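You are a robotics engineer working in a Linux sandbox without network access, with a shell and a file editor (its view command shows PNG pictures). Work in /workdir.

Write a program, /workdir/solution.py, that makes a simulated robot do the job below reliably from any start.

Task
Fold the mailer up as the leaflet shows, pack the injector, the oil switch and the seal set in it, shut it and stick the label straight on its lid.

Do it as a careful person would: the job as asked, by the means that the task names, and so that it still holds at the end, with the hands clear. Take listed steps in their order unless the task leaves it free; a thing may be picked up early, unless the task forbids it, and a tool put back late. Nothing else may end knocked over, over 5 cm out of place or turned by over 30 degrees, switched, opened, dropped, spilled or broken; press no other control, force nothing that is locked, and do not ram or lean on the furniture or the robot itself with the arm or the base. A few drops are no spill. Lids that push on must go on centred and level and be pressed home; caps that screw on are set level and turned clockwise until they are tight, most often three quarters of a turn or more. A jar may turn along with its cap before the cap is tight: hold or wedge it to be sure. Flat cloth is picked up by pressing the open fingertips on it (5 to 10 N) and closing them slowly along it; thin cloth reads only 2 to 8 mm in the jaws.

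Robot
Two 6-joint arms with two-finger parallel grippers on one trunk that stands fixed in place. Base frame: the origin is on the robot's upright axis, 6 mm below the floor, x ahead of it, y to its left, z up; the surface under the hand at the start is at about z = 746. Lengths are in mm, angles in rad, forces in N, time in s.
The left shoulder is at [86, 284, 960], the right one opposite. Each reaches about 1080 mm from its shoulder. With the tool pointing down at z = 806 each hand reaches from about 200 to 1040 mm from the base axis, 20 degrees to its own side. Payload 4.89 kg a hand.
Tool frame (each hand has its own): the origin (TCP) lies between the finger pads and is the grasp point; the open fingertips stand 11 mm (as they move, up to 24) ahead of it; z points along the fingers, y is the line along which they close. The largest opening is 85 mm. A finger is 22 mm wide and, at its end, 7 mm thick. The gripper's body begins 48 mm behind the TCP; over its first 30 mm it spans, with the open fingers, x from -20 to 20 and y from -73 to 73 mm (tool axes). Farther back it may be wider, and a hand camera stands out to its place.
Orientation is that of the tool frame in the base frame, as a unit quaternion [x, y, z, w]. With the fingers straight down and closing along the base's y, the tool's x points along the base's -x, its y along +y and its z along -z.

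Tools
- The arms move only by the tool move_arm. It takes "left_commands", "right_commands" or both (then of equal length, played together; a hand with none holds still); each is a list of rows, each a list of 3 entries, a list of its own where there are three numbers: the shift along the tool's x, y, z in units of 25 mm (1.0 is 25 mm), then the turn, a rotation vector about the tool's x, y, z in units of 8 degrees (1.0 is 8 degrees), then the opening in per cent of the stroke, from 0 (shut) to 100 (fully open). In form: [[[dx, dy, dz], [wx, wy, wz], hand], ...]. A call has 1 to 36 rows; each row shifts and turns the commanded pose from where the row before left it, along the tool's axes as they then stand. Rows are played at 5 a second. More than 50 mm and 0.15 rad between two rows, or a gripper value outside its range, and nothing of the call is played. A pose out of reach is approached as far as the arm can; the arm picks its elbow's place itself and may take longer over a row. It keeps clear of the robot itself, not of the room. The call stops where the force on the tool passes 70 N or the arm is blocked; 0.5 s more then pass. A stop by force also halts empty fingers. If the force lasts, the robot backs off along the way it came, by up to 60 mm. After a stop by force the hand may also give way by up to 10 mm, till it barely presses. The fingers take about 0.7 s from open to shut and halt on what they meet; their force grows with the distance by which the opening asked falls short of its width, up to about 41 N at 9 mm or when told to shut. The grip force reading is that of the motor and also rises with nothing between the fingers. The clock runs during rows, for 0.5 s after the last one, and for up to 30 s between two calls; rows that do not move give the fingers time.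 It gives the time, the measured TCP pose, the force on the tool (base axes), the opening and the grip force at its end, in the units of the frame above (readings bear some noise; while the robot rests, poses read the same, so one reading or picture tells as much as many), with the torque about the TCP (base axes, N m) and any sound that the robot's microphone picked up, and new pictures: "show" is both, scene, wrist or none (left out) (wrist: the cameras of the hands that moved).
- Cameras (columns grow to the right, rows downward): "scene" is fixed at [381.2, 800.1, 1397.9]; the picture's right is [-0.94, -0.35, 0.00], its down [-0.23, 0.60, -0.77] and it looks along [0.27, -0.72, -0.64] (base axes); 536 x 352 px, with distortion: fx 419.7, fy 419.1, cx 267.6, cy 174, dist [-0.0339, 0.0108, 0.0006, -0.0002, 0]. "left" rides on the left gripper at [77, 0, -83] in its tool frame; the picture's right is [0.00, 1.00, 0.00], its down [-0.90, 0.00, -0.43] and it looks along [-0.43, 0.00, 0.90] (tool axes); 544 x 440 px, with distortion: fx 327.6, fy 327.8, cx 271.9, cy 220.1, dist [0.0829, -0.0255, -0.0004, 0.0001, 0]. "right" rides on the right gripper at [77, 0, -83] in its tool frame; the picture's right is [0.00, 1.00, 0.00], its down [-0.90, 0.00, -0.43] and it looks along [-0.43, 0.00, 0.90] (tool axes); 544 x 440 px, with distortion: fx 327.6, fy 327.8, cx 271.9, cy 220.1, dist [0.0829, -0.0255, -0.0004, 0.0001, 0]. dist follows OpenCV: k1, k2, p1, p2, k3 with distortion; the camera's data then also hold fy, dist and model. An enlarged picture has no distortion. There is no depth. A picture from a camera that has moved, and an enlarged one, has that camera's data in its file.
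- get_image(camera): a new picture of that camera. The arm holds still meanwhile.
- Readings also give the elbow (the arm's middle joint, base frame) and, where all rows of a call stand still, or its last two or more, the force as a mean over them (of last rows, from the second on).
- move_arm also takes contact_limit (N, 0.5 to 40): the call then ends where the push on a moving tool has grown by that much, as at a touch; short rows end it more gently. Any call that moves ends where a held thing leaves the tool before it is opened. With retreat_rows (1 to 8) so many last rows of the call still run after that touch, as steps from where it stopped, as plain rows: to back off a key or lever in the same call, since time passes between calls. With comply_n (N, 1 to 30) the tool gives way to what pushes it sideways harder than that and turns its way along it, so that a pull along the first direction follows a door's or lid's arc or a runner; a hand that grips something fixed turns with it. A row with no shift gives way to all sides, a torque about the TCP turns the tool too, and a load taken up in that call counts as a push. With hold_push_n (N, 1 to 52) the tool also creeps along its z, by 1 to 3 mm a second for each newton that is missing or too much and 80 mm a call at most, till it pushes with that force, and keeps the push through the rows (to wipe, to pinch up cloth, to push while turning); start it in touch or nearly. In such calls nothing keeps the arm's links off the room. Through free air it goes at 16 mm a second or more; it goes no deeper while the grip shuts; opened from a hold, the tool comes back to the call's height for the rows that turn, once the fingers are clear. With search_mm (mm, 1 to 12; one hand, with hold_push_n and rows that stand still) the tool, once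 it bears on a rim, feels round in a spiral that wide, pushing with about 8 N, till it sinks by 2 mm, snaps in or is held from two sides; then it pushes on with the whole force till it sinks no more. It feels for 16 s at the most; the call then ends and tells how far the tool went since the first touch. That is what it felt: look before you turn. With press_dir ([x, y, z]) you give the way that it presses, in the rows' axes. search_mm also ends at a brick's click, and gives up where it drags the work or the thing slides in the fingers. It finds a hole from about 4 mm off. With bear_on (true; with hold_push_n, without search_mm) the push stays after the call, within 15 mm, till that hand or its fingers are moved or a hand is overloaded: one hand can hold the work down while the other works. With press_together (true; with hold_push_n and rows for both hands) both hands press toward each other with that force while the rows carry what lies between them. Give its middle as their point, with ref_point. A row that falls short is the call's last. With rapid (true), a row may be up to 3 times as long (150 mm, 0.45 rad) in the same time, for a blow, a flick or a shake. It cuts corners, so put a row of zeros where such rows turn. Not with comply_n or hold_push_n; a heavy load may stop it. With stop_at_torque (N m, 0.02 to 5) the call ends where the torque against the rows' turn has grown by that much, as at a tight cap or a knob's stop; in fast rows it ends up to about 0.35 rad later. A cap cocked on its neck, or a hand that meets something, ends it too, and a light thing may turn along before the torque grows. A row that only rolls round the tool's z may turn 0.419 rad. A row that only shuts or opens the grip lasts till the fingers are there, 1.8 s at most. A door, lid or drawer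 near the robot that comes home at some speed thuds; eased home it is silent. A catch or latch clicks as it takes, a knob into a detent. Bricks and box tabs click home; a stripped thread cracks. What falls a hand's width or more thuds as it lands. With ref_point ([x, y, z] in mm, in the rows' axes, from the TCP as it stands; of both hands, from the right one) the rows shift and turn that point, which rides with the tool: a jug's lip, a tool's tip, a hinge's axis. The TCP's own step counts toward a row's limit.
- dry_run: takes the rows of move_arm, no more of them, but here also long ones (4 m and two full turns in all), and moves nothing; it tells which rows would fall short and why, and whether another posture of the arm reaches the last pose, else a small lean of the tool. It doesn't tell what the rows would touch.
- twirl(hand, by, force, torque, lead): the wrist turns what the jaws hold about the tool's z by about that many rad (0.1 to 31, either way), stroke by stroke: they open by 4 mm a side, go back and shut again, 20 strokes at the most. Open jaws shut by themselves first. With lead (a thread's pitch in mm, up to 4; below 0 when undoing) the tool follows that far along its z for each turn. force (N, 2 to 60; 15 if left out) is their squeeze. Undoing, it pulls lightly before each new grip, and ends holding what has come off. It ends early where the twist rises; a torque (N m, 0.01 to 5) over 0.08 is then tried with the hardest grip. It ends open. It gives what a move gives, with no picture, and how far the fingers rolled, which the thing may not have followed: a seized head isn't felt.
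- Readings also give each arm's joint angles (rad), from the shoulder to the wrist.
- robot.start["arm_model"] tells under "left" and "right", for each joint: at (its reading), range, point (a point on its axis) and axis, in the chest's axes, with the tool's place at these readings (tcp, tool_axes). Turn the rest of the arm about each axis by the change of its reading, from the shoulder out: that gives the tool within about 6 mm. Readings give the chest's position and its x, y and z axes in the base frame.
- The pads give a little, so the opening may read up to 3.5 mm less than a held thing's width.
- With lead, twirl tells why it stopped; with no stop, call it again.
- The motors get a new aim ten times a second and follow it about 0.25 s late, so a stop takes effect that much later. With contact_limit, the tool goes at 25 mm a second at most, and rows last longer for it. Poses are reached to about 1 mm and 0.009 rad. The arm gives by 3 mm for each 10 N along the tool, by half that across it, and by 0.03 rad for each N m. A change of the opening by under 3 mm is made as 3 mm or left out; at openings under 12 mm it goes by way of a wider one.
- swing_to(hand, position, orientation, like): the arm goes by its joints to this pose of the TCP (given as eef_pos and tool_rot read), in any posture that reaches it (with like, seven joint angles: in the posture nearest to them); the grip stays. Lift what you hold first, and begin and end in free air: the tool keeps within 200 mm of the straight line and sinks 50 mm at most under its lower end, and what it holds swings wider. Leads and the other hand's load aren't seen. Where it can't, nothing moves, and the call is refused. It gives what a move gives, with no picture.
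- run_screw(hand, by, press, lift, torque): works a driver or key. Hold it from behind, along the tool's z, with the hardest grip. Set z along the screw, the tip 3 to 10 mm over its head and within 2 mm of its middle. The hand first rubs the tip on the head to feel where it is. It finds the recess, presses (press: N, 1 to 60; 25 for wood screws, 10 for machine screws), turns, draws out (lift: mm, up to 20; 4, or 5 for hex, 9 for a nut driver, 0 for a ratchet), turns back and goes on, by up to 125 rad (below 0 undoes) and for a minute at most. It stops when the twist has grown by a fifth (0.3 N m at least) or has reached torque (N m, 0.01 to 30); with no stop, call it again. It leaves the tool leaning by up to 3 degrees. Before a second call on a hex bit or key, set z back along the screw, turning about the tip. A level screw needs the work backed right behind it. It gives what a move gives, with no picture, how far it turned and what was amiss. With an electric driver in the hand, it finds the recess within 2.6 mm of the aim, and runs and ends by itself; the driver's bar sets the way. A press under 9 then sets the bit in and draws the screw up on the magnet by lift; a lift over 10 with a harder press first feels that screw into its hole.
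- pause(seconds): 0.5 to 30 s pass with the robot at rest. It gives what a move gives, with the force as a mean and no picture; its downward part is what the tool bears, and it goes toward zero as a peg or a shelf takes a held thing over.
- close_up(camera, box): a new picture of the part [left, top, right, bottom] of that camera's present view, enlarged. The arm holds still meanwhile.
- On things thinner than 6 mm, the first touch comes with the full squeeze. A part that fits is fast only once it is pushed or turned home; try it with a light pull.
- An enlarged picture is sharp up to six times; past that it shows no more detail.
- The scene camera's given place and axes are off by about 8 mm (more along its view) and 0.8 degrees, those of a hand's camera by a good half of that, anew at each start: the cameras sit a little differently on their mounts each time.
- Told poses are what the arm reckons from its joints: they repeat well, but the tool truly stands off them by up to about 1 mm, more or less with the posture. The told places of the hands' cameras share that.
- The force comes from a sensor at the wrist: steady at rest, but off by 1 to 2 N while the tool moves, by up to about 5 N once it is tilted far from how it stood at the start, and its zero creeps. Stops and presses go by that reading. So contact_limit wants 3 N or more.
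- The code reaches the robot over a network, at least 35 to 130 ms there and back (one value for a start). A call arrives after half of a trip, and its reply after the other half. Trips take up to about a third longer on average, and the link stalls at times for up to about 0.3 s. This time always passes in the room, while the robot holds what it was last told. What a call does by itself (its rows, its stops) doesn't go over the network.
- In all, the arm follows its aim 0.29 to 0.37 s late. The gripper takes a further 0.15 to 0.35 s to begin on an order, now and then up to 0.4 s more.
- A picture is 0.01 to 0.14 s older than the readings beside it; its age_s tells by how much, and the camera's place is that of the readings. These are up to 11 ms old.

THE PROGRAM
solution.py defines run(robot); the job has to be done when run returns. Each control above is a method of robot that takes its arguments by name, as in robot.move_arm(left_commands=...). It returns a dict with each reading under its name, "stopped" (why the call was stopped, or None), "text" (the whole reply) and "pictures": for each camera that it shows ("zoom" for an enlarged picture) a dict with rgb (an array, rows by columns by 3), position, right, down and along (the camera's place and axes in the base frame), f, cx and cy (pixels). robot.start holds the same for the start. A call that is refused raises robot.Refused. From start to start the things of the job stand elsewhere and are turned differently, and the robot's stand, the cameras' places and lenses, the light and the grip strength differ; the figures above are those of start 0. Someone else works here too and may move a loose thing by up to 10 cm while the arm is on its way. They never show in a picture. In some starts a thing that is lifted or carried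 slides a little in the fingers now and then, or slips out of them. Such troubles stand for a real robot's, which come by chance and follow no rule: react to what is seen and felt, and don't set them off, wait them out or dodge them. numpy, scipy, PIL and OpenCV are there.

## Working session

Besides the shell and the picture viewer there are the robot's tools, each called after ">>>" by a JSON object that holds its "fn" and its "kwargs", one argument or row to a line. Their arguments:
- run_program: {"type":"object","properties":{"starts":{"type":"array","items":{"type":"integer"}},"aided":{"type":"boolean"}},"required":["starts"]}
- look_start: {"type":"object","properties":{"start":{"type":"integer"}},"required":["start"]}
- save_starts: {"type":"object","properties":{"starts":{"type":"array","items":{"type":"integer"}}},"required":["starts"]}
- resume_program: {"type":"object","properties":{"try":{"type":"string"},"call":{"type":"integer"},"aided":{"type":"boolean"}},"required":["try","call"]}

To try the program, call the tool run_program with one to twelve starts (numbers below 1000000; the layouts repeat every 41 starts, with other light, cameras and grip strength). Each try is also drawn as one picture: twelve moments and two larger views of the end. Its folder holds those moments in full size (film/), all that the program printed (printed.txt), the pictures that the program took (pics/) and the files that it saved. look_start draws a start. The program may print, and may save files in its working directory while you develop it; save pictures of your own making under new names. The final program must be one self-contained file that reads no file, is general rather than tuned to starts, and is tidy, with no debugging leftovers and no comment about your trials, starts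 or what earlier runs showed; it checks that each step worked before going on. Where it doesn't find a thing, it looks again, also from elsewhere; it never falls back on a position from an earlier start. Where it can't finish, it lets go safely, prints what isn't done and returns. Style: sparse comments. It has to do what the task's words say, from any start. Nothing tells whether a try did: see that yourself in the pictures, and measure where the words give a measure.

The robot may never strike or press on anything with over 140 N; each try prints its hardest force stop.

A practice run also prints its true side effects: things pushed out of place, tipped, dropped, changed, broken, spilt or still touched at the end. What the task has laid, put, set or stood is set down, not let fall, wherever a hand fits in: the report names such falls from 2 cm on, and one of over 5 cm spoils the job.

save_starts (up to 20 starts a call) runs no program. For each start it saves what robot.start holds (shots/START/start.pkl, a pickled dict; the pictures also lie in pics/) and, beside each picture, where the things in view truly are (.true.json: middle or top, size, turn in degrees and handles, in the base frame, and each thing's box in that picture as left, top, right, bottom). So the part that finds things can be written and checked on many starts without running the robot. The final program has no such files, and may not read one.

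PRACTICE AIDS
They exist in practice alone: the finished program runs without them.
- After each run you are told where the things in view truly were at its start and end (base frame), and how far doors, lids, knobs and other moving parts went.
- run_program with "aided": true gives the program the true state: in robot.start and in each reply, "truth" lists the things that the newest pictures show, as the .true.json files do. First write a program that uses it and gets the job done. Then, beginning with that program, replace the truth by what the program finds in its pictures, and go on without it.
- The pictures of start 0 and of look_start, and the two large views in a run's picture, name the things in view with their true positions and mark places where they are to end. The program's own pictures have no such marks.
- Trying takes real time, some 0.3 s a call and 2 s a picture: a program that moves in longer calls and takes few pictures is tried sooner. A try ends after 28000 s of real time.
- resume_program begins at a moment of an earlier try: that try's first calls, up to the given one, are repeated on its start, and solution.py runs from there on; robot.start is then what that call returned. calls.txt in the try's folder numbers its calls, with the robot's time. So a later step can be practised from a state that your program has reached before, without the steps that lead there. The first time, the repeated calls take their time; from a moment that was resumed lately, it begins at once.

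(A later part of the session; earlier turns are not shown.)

View /tmp/a.png

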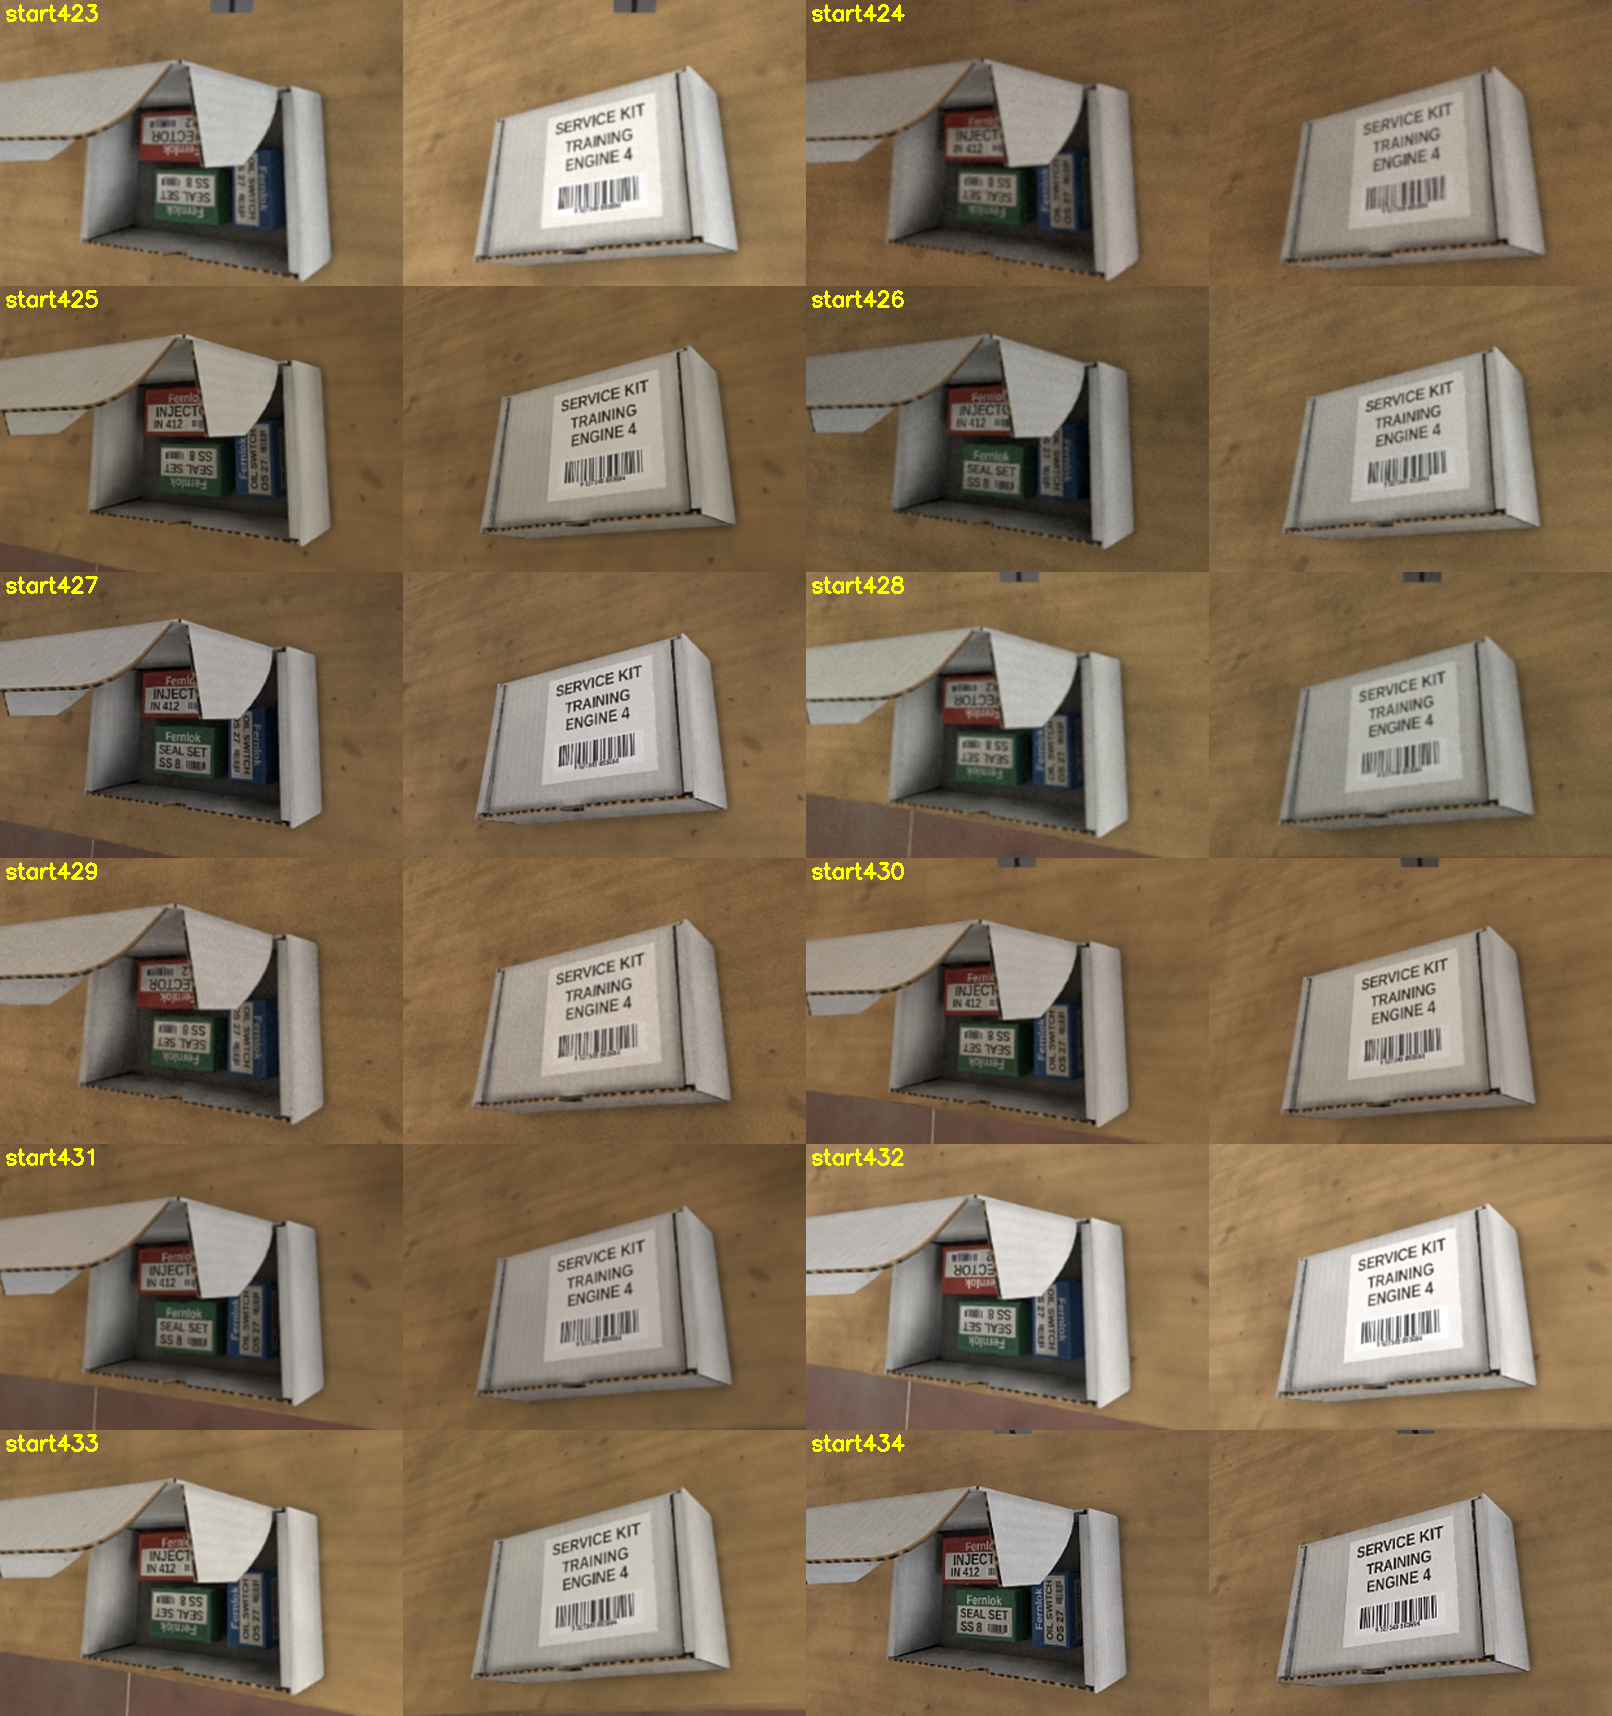

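```bash
cd /workdir && sed -n 1,520p solution.py
```

```text
"""Folds a roll-end mailer, packs three cartons in it, shuts it and labels its lid."""
import re

import cv2
import numpy as np
from scipy.ndimage import maximum_filter1d
from scipy.optimize import least_squares
from scipy.spatial.transform import Rotation as Rot

UP = np.array([0.0, 0.0, 1.0])
HAND = {1: 'right', -1: 'left'}


def vec(*a):
    return np.array(a, float)


def unit(a):
    a = np.asarray(a, float)
    return a / np.linalg.norm(a)


def turn(axis, deg):
    return cv2.Rodrigues(np.eye(3)['xyz'.index(axis)] * np.radians(deg))[0]


def sind(a):
    return np.sin(np.radians(a))


def cosd(a):
    return np.cos(np.radians(a))


def wrap(a, period=360.0):
    return (a + period / 2) % period - period / 2


def aim(z, x):
    """Tool axes with the fingers along z and the camera on the side of x."""
    z = unit(z)
    y = unit(np.cross(z, x))
    return np.column_stack([np.cross(y, z), y, z])


def tip_length(gap):
    """How far the fingertips stand ahead of the TCP at this opening."""
    return np.sqrt(57.5 ** 2 - (gap / 2 - 5.5) ** 2) - 33.0


class Halt(Exception):
    pass


class Pose:
    """Point midway between the fingertips, tool axes and opening in mm."""

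    def __init__(self, tip, R, gap):
        self.tip, self.R, self.gap = np.asarray(tip, float), R, float(gap)

    @property
    def tcp(self):
        return self.tip - self.R[:, 2] * tip_length(self.gap)

    def moved(self, d=(0, 0, 0), gap=None):
        return Pose(self.tip + np.asarray(d, float), self.R, self.gap if gap is None else gap)


def between(a, b, t):
    rv = Rot.from_matrix(a.R.T @ b.R).as_rotvec()
    return Pose(a.tip + t * (b.tip - a.tip), a.R @ Rot.from_rotvec(t * rv).as_matrix(), a.gap + t * (b.gap - a.gap))


class Frame:
    def __init__(self, origin, yaw):
        self.o, self.yaw, self.R = np.asarray(origin, float), yaw, turn('z', yaw)

    def point(self, *p):
        return self.o + self.R @ np.array(p, float).ravel()

    def local(self, p):
        return (np.asarray(p) - self.o) @ self.R

    def pose(self, tip, R, gap=0.0):
        return Pose(self.point(tip), self.R @ R, gap)


def rows_along(poses):
    return [[(a.R.T @ (b.tcp - a.tcp) / 25).tolist(),
             (Rot.from_matrix(a.R.T @ b.R).as_rotvec(degrees=True) / 8).tolist(),
             float(np.clip(b.gap / 0.85, 0, 100))] for a, b in zip(poses, poses[1:])]


class Rig:
    def __init__(self, robot):
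        self.robot, self.last = robot, robot.start
        self.at = {h: self.measured(h, min(85.0, self.width(h))) for h in HAND.values()}
        self.clicks = 0

    def measured(self, h, gap=None):
        gap = self.at[h].gap if gap is None else gap
        R = Rot.from_quat(self.last[h + '_tool_rot']).as_matrix()
        return Pose(np.array(self.last[h + '_eef_pos']) + R[:, 2] * tip_length(gap), R, gap)

    def force(self, h):
        return np.array(self.last[h + '_ft_force'])

    def width(self, h):
        return self.last[h + '_grip_width']

    def reaches(self, h, poses):
        return 'fall short' not in self.robot.dry_run(**{h + '_commands': rows_along([self.at[h]] + poses)})['text']

    def move(self, paths, speed=170.0, rest=0, stops=0, **options):
        """Play way points for one hand or both, then rows at rest. Tells whether a touch ended the move."""
        paths = {h: [p] if isinstance(p, Pose) else list(p) for h, p in paths.items()}
        track = {h: [self.at[h]] for h in paths}
        for k in range(max(len(p) for p in paths.values())):
            legs = {h: (track[h][-1], p[min(k, len(p) - 1)]) for h, p in paths.items()}
            n = max(max(np.linalg.norm(b.tip - a.tip) / min(speed / 5, 42), abs(b.gap - a.gap) / 30,
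                        Rot.from_matrix(a.R.T @ b.R).magnitude() / 0.14) for a, b in legs.values())
            n = max(1, int(np.ceil(n - 1e-6)))
            for h, (a, b) in legs.items():
                track[h] += [between(a, b, (i + 1) / n) for i in range(n)]
        track = {h: t[1:] + [t[-1]] * rest for h, t in track.items()}
        rows = {h + '_commands': rows_along([self.at[h]] + t[:36]) for h, t in track.items()}
        self.last = self.robot.move_arm(**rows, **options)
        text, total = self.last['text'], len(next(iter(track.values())))
        self.clicks += sum(line.count('click') for line in text.splitlines() if line.startswith('heard'))
        short = 'out of reach' in text
        cut = re.search(r'row (\d+)', text) if short or self.last['stopped'] else None
        played = min(total, int(cut.group(1)) if cut else 36)
        self.at.update({h: t[played - 1] for h, t in track.items()})
        ahead = {h: t[played:] for h, t in track.items()}
        if cut:
            # A stop leaves both hands where they stand.
            ahead = {h: [p] + ahead.get(h, []) for h, p in self.at.items()}
            self.at = {h: self.measured(h) for h in self.at}
        if 'as much as was asked' in text:
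            return True
        if short:
            raise Halt('a pose is out of reach')
        idle = any('(%s hand)' % h in text for h in self.at if h not in paths)
        if self.last['stopped'] and (stops > 3 or not (idle or 'left the tool' in text)):
            raise Halt('the arm was %s' % self.last['stopped'].split(';')[0])
        return bool(played < total or cut) and self.move(ahead, speed, 0, stops + bool(cut), **options)


# The blank, flat, in its own frame: x to the right, y toward the lid, z up from the table.
# name: (parent, point on the crease, way the panel extends, outline)
def both_halves(half):
    return half + [(-x, y) for x, y in reversed(half)]


PANELS = {
    'base': (None, (0, 0), (0, 1), both_halves([(103.2, -61.5), (103.2, 61.5)])),
    'front': ('base', (0, -61.5), (0, -1),
              both_halves([(4, -111.8), (8.5, -115.5), (10.5, -122.3), (100, -122.3), (100, -61.5)])),
    'back': ('base', (0, 61.5), (0, 1), both_halves([(100, 61.5), (100, 122.6)])),
    'lid': ('back', (0, 122.6), (0, 1), both_halves([(92, 122.6), (92, 242.3)])),
    'tuck': ('lid', (0, 242.3), (0, 1),
             both_halves([(87.5, 242.3), (87.5, 277), (84.5, 286.5), (77, 294.4), (66, 297.5)])),
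}
EAR = [(100, 65), (110, 65.5), (152.5, 65.6), (157.3, 70), (157.3, 105), (133, 118), (100, 121)]
WING = [(92, 125.5), (104, 127.8), (117, 136.8), (131, 153.3), (144, 176), (144, 217.5), (92, 236.4)]
for side in (1, -1):
    for name, parent, crease, outline in (
            ('front ear', 'front', 100, [(x, -y) for x, y in reversed(EAR)]),
            ('back ear', 'back', 100, EAR),
            ('wing', 'lid', 92, WING),
            ('outer', 'base', 103.2, [(103.2, -62.5), (164.2, -62.5), (164.2, 62.5), (103.2, 62.5)]),
            ('top', ('outer', side), 164.2, [(164.2, -59), (171.1, -59), (171.1, 59), (164.2, 59)]),
            ('inner', ('top', side), 171.1, [(171.1, -59), (230.3, -56), (230.3, 56), (171.1, 59)])):
        PANELS[name, side] = (parent, (side * crease, 0), (side, 0), [(side * x, y) for x, y in outline][::side])


def panel_frame(name, angles, panels=PANELS):
    """Turn and shift that take a point of the flat blank to its place in the folded one."""
    parent, crease, way, _ = panels[name]
    if parent is None:
        return np.eye(3), np.zeros(3)
    R0, t0 = panel_frame(parent, angles, panels)
    R = cv2.Rodrigues(vec(way[1], -way[0], 0) * np.radians(angles.get(name, 0.0)))[0]
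    pivot = vec(*crease, 1.5)
    return R0 @ R, t0 + R0 @ (pivot - R @ pivot)


def lean(tilt, toward, camera):
    """Tool axes with the wrist leaning toward a bearing and the camera on the side of another."""
    axis = vec(-sind(toward), cosd(toward), 0)
    return Rot.from_rotvec(axis * np.radians(tilt)).as_matrix() @ aim(-UP, (cosd(camera), sind(camera), 0))


# Corners of the shut fingers' ends, from the point between the tips.
TIP_HULL = np.array([(sx * x, sy * y, z) for sx in (1, -1) for sy in (1, -1) for x, y, z in
                     ((6, 7.3, 0), (9.5, 7.3, -1.5), (11, 7.3, -5), (7, 12.5, -6.5), (7, 14.3, -12))])


def touching(point, push, R):
    """Where the tip of shut fingers stands when they bear on a face at a point."""
    hull = TIP_HULL @ R.T
    depth = hull @ push
    weight = np.exp(depth - depth.max())
    contact = weight @ hull / weight.sum()
    return np.asarray(point, float) - contact - push * (depth.max() - contact @ push)


def behind(name, spot, angles, R):
    """Tip position of shut fingers that bear on a panel's outer face."""
    Rp, t = panel_frame(name, angles)
    return touching(Rp @ vec(*spot, 0) + t, Rp[:, 2], R)


def slant(side, tilt, toward, camera):
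    """As lean, with bearings given for the right hand and mirrored for the left."""
    return lean(tilt, *[a if side > 0 else 180 - a for a in (toward, camera)])


def tilted(side, out, forward):
    """Tool axes with the camera toward the robot, leaning outward from the mailer and toward the robot."""
    return turn('y', side * out) @ turn('x', forward) @ lean(0, 0, -90)


LENS = vec(77, 0, -83)


def viewpoint(frame, target, distance, R, gap=0.0):
    """The pose from which the hand's camera sees a point past its own fingers."""
    tcp = np.asarray(target, float) - R @ (distance * vec(-sind(10), 0, cosd(10)) + LENS)
    return frame.pose(tcp + R[:, 2] * tip_length(gap), R, gap)


def hand_capsules(pose, whole):
    half = pose.gap / 2
    parts = [((0, 0, -85), (0, 0, -260), 45)]
    for s in (1, -1):
        parts += [((0, s * (half + 6), -5), (0, s * (half + 8), -50), 16),
                  ((0, s * (half + 18), -58), (0, s * 52, -100), 24)]
    if whole:
        parts += [((82, 0, -130), (-45, 0, -130), 34), ((0, 0, -265), (0, 0, -300), 120)]
    return [(pose.tip + pose.R @ vec(*a), pose.tip + pose.R @ vec(*b), r) for a, b, r in parts]


class View:
    """A picture of a hand's camera; mounts holds how the cameras truly sit."""

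    def __init__(self, hand, picture, mounts, poses):
        self.hand, self.mounts, self.rgb = hand, mounts, np.asarray(picture['rgb'])
        self.place = vec(*picture['position'])
        self.axes = np.column_stack([picture[k] for k in ('right', 'down', 'along')])
        self.focal = vec(picture['f'], picture.get('fy', picture['f']))
        self.middle = vec(picture['cx'], picture['cy'])
        self.dist = picture.get('dist', np.zeros(5))
        self.smooth = cv2.GaussianBlur(self.rgb.astype('f4'), (0, 0), 0.7)
        self.blue = np.ascontiguousarray(self.smooth[..., 2])
        self.blockers = [c for h, p in poses.items() for c in hand_capsules(p, h != hand)]

    def camera(self, state=None):
        d = vec(*[(state or {}).get((self.hand, i), self.mounts.get((self.hand, i), 0.0)) for i in range(6)])
        return self.place + self.axes @ d[:3], self.axes @ cv2.Rodrigues(np.radians(d[3:]))[0]

    def project(self, P, state=None):
        eye, axes = self.camera(state)
        d = (P - eye) @ axes
        depth = np.maximum(d[..., 2], 1e-3)
        x, y, k = d[..., 0] / depth, d[..., 1] / depth, self.dist
        r2 = np.minimum(x * x + y * y, 1.6)
        s = 1 + k[0] * r2 + k[1] * r2 * r2 + 2 * k[2] * np.clip(y, -2, 2) + 2 * k[3] * np.clip(x, -2, 2)
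        return np.stack([x * s + k[3] * r2, y * s + k[2] * r2], -1) * self.focal + self.middle

    def shows(self, P):
        """Which points lie in the picture and are not behind a hand."""
        uv = self.project(P)
        ok = (uv > 4).all(-1) & (uv < vec(*self.blue.shape[::-1]) - 5).all(-1)
        eye = self.camera()[0]
        ray = P - eye
        length2 = (ray * ray).sum(-1)
        for a, b, r in self.blockers:
            for c in np.linspace(a, b, 2 + int(1.5 * np.linalg.norm(b - a) / r)) - eye:
                along = ray @ c
                t = np.clip(along / length2, 0, 1)
                ok &= c @ c - 2 * t * along + t * t * length2 > r * r
        return ok

    def sample(self, image, uv):
        uv = np.clip(uv, -10, 2000).astype('f4')
        return cv2.remap(image, uv[..., 0], uv[..., 1], cv2.INTER_LINEAR, borderMode=cv2.BORDER_REPLICATE)

    def steps(self, uv, normal, reach):
        """How sharply the picture turns from pale to dark along these normals, every half pixel."""
        at = np.arange(-int(2 * reach) - 2, int(2 * reach) + 3) / 2
        line = uv[:, None] + at[:, None] * normal[:, None]
        across = normal[:, None, ::-1] * (1, -1)
        b = sum(self.sample(self.blue, line + k * across) for k in (-1.5, 0, 1.5)) / 3
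        level = maximum_filter1d(b, 11, axis=1)[:, 2:-2]
        return at[2:-2], (b[:, :-4] - b[:, 4:]) / (level + 15)


class Sheet:
    """Hinged panels whose outlines are matched to pictures. A state holds x, y, z, yaw and the creases' angles."""

    def __init__(self, panels, thickness):
        self.panels, self.names, self.thickness = panels, list(panels), thickness
        self.raster = np.full((1400, 1400), 255, np.uint8)
        rows = []
        for i, (name, (parent, crease, way, outline)) in enumerate(panels.items()):
            corners = np.array(outline, float)
            cv2.fillPoly(self.raster, [np.round(corners * 2 + 700).astype(np.int32)], i)
            creases = [(c, w, o) for n, (p, c, w, o) in panels.items() if p and name in (n, p)]
            for a, b in zip(corners, np.roll(corners, -1, 0)):
                n = int(np.linalg.norm(b - a) / 5)
                for t in (np.arange(n) + 0.5) / max(n, 1):
                    p = a + t * (b - a)
                    cut = not any(abs((p - c) @ w) < 0.1 for c, w, _ in creases)
                    rows.append((i, cut, *p, 0, *unit(b - a)[::-1] * (1, -1), 0))
        rows = np.array(rows)
        self.owner, self.cut, self.spot, self.out = rows[:, 0].astype(int), rows[:, 1] > 0, rows[:, 2:5], rows[:, 5:]

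    def frames(self, s):
        R0 = turn('z', s['yaw']) @ turn('x', s.get('pitch', 0)) @ turn('y', s.get('roll', 0))
        R, t = zip(*[panel_frame(n, s, self.panels) for n in self.names])
        return R0 @ np.array(R), np.array(t) @ R0.T + (s['x'], s['y'], s['z'])

    def first_hit(self, frames, eye, P, skip):
        """Distance past each point at which its line of sight meets another panel."""
        length = np.linalg.norm(P - eye, axis=1)
        first = np.full(len(P), np.inf)
        for i, (R, t) in enumerate(zip(*frames)):
            e, ray = (eye - t) @ R, (P - eye) @ R
            k = (self.thickness * (e[2] > 0) - e[2]) / np.where(abs(ray[:, 2]) < 1e-6, 1e-6, ray[:, 2])
            cell = np.clip((e[:2] + k[:, None] * ray[:, :2]) * 2 + 700.5, 0, 1399).astype(int)
            hit = (self.raster[cell[:, 1], cell[:, 0]] == i) & (k > 0) & (skip != i)
            first = np.where(hit, np.minimum(first, (k - 1) * length), first)
        return first

    def edges(self, s, view, only=None):
        """The outline points that this view should show: their numbers, flat places, pixels and normals."""
        frames = R, t = self.frames(s)
        eye = view.camera(s)[0]
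        n = np.flatnonzero(np.isin(self.owner, [self.names.index(k) for k in only or self.names]))
        R, t, spot = R[self.owner[n]], t[self.owner[n]], self.spot[n].copy()
        spot[:, 2] = self.thickness * (((eye - t) * R[:, :, 2]).sum(1) > 0)
        P, out = np.einsum('nij,nj->ni', R, spot) + t, np.einsum('nij,nj->ni', R, self.out[n])
        uv = view.project(P, s)
        along = view.project(P + np.cross(R[:, :, 2], out), s) - uv
        normal = along[:, ::-1] * (1, -1) / (np.linalg.norm(along, axis=1)[:, None] + 1e-9)
        spread = ((view.project(P + out, s) - uv) * normal).sum(1)
        normal *= np.sign(spread)[:, None]
        far_face = P + R[:, :, 2] * (self.thickness - 2 * spot[:, 2:])
        rim = ((view.project(far_face, s) - uv) * normal).sum(1)
        margin = out * (2 / np.maximum(abs(spread), 0.2))[:, None]
        ok = view.shows(P) & (abs(spread) > 0.2)
        ok &= self.first_hit(frames, eye, P - margin, self.owner[n]) > -3
        beyond = self.first_hit(frames, eye, P + margin, self.owner[n])
        ok &= np.isinf(beyond) | (self.cut[n] & (rim > 1.2) & (beyond > -3))
        return n[ok], spot[ok], uv[ok], normal[ok]

    def support(self, s, views, only=None, reach=2.0):
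        """For each outline point in sight, how clearly the pictures show an edge there, from 0 to 1."""
        found = []
        for view in views:
            _, _, uv, normal = self.edges(s, view, only)
            if len(uv):
                found.append(np.clip((view.steps(uv, normal, reach)[1].max(1) - 0.06) / 0.1, 0, 1))
        return np.concatenate(found or [[0.0]])

    def scan(self, s, views, key, values, only=None):
        scores = [(self.support({**s, key: v}, views, only) - 0.4).sum() for v in values]
        return {**s, key: float(values[int(np.argmax(np.convolve(scores, (1, 2, 1), 'same')))])}

    def fit(self, start, views, free, reaches=(8, 4, 2.5, 2), only=None):
        """Refine the free entries of a state; free gives how far off each may be."""
        keys, sigma = list(free), vec(*free.values())
        x = x0 = vec(*[start.get(k, 0.0) for k in keys])

        def state(values):
            return {**start, **dict(zip(keys, values))}

        def misses(values):
            s = state(values)
            R, t = self.frames(s)
            return np.concatenate([((view.project(np.einsum('nij,nj->ni', R[own], spot) + t[own], s) - goal)
                                    * normal).sum(1) for view, own, spot, goal, normal in matches])

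        for reach in reaches:
            matches = []
            for view in views:
                n, spot, uv, normal = self.edges(state(x), view, only)
                if len(n):
                    at, drop = view.steps(uv, normal, reach + 0.5)
                    best = (drop * np.exp(-0.5 * (at / reach) ** 2))[:, 1:-1].argmax(1) + 1
                    for _ in range(2):
                        a, b, c = [drop[np.arange(len(n)), best + k] for k in (-1, 0, 1)]
                        shift = at[best] + 0.25 * (a - c) / np.minimum(a - 2 * b + c, -1e-6)
                        best = np.clip(best + (c > b) - 1 * (a > b), 1, len(at) - 2)
                    ok = (b > 0.09) & (b >= np.maximum(a, c))
                    matches.append((view, self.owner[n][ok], spot[ok], (uv + shift[:, None] * normal)[ok], normal[ok]))
            if sum(len(m[1]) for m in matches) < 5:
                break
            miss = misses(x)
            J = np.column_stack([(misses(x + 0.02 * e) - miss) / 0.02 for e in np.eye(len(x))])
            step = np.zeros(len(x))
            for scale in np.linspace(reach / 2, reach / 4, 6):
                weight = 0.3 / (1 + ((miss + J @ step) / scale) ** 2)
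                step = -np.linalg.solve(J.T * weight @ J + np.diag(sigma ** -2),
                                        J.T * weight @ miss + (x - x0) / sigma ** 2)
            x = x + step
        return state(x)


MAILER = Sheet(PANELS, 3.0)
PLACE = dict(x=15, y=15, yaw=5)
CELL = 4.0
GRID = np.dstack(np.meshgrid(np.arange(250, 1300, CELL), np.arange(-900, 900, CELL)))


def from_above(view, z):
    """The picture laid out on a level plane over GRID, and where it holds."""
    P = np.dstack([GRID, np.full(GRID.shape[:2], z)])
    return view.sample(view.smooth, view.project(P)) + 4, view.shows(P)


def wood_and_card(view, z):
    rgb, seen = from_above(view, z)
    warm, yellow = np.log(rgb[..., 0] / rgb[..., 2]), np.log(rgb[..., 1] / rgb[..., 2])
    middle = seen & (abs(GRID[..., 0] - 750) < 170) & (abs(GRID[..., 1]) < 600)
    if middle.sum() < 100:
        return np.zeros_like(seen), np.zeros_like(seen), seen
    sure = middle & (yellow > np.percentile(yellow[middle], 85) - 0.15)
    wood = (abs(yellow - np.median(yellow[sure])) < 0.2) & (abs(warm - np.median(warm[sure])) < 0.3)
    card = (warm < np.median(warm[sure]) - 0.4) & (rgb[..., 2] > 1.3 * np.median(rgb[..., 2][sure]))
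    return wood & seen, card & seen, seen


def spot_blank(views, z):
    """Rough place of the flat blank, by matching its shape at every turn."""
    evidence = np.clip(sum(card * 1.0 - wood for wood, card, _ in [wood_and_card(v, z) for v in views]), -1, 1)
    shape = cv2.resize((MAILER.raster < 255).astype('f4'), (175, 175), interpolation=cv2.INTER_AREA)
    shape = 2 * shape - cv2.dilate(shape, np.ones((11, 11)))
    best = []
    for yaw in range(-180, 180, 3):
        turned = cv2.warpAffine(shape, cv2.getRotationMatrix2D((87, 87), -yaw, 1), (175, 175))
        score = cv2.filter2D(evidence.astype('f4'), -1, turned, borderType=cv2.BORDER_CONSTANT)
        best.append((score.max(), *GRID.reshape(-1, 2)[score.argmax()], z, yaw))
    return dict(zip(('x', 'y', 'z', 'yaw'), max(best)[1:]))


def table_edge(views, z, near=None):
    """A frame on the table's front edge, with x along it to the right and y into the table."""
    along = np.arange(-500.0, 501, 8)
    if near is None:
        near, depth, turns = Frame((500, 0, z), -90), np.arange(-260.0, 261), np.arange(-14, 14.1, 0.2)
    else:
        depth, turns = np.arange(-45.0, 46), np.arange(-2, 2.01, 0.05)
    P = near.o + along[:, None, None] * near.R[:, 0] + depth[None, :, None] * near.R[:, 1]
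    rise = np.zeros(P.shape[:2], 'f4')
    for view in views:
        rgb = view.sample(view.smooth, view.project(P)) + 4
        yellow = cv2.GaussianBlur(np.log(rgb[..., 1] ** 2 / rgb[..., 2] / rgb[..., 0]), (9, 1), 1.5)
        rise += np.clip(np.gradient(yellow, axis=1), 0, 0.08) * view.shows(P)
    best = []
    for a in turns:
        cols = np.arange(len(depth)) + along[:, None] * np.tan(np.radians(a))
        score = np.sum([np.interp(c, np.arange(len(depth)), r, 0, 0) for c, r in zip(cols, rise)], axis=0)
        best.append((score.max(), depth[score.argmax()], a))
    score, shift, a = max(best)
    return Frame(near.point(0, shift, 0), near.yaw + a) if score > 0.8 else None


# name: (size, the colour channel that stands out, and by how much)
CARTONS = {'injector': ((105, 46, 22), 0, 0.5), 'seal set': ((70, 45, 22), 1, 0.11),
           'oil switch': ((60, 36, 32), 2, 0.17)}
COMPASS = np.array([(cosd(a), sind(a)) for a in range(0, 360, 10)])
CORNERS = np.array([(x, y, z) for z in (0, 1) for x, y in ((-0.5, -0.5), (0.5, -0.5), (0.5, 0.5), (-0.5, 0.5))])


def carton_blobs(view, white, name, level):
    """Patches of a carton's colour: where they would lie at that level, their size in mm2 and their outline."""
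    _, channel, margin = CARTONS[name]
    tone = np.log(view.smooth / white + 0.03)
    lead = tone[..., channel] - np.delete(tone, channel, axis=2).max(2)
    mask = ((lead > margin) & (tone.max(2) > -1.9)).astype(np.uint8)
    eye, axes = view.camera()
    join = 2 * int(6 * view.focal[0] / (eye[2] - level)) + 1
    count, labels = cv2.connectedComponents(cv2.dilate(mask, np.ones((join, join))))
    for k in np.argsort(-np.bincount(labels[mask > 0], minlength=count))[:8]:
        pixels = np.argwhere((labels == k) & (mask > 0))[:, ::-1]
        if len(pixels) > 30:
            hull = cv2.convexHull(pixels.astype('f4'))[:, 0]
            rays = np.c_[(hull - view.middle) / view.focal, np.ones(len(hull))] @ axes.T
            if (rays[:, 2] < -0.2).all():
                flat = (eye + rays * (level - eye[2]) / rays[:, 2:])[:, :2]
                yield (flat.max(0) + flat.min(0)) / 2, cv2.contourArea(flat.astype('f4')), hull


def find_carton(views, whites, name, floor, where, tolerance):
    """The frame under a carton's middle, with x along its length; where tells which places count."""
    size = vec(*CARTONS[name][0])
    fits = []
    for view in views:
        for spot, area, hull in carton_blobs(view, whites[view.hand], name, floor + size[2] / 2):
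            if not (0.35 < area / size[0] / size[1] < 3.2 and where(vec(*spot, floor))):
                continue
            scale = np.linalg.norm(view.camera()[0] - (*spot, floor)) / view.focal[0]

            def corners(q):
                return CORNERS * size @ turn('z', q[2]).T + (q[0], q[1], floor)

            def misses(q):
                outline = (view.project(corners(q)) @ COMPASS.T).max(0) + q[3]
                spare = (outline - (hull @ COMPASS.T).max(0)) * scale
                return np.append(np.where(spare > 0, 2 * np.log1p(abs(spare) / 2), spare), 3 * q[3])

            fit = min((least_squares(misses, (*spot, a, 0), loss='soft_l1', max_nfev=25) for a in (0, 45, 90, 135)),
                      key=lambda f: f.cost)
            hidden = 1 - view.shows(corners(fit.x)).mean()
            fits.append((np.sqrt(np.mean(fit.fun ** 2)) + 4 * hidden + 0.5 * scale, *fit.x[:3]))
    if fits and min(fits)[0] < tolerance:
        _, x, y, yaw = min(fits)
        return Frame((x, y, floor), yaw)
```

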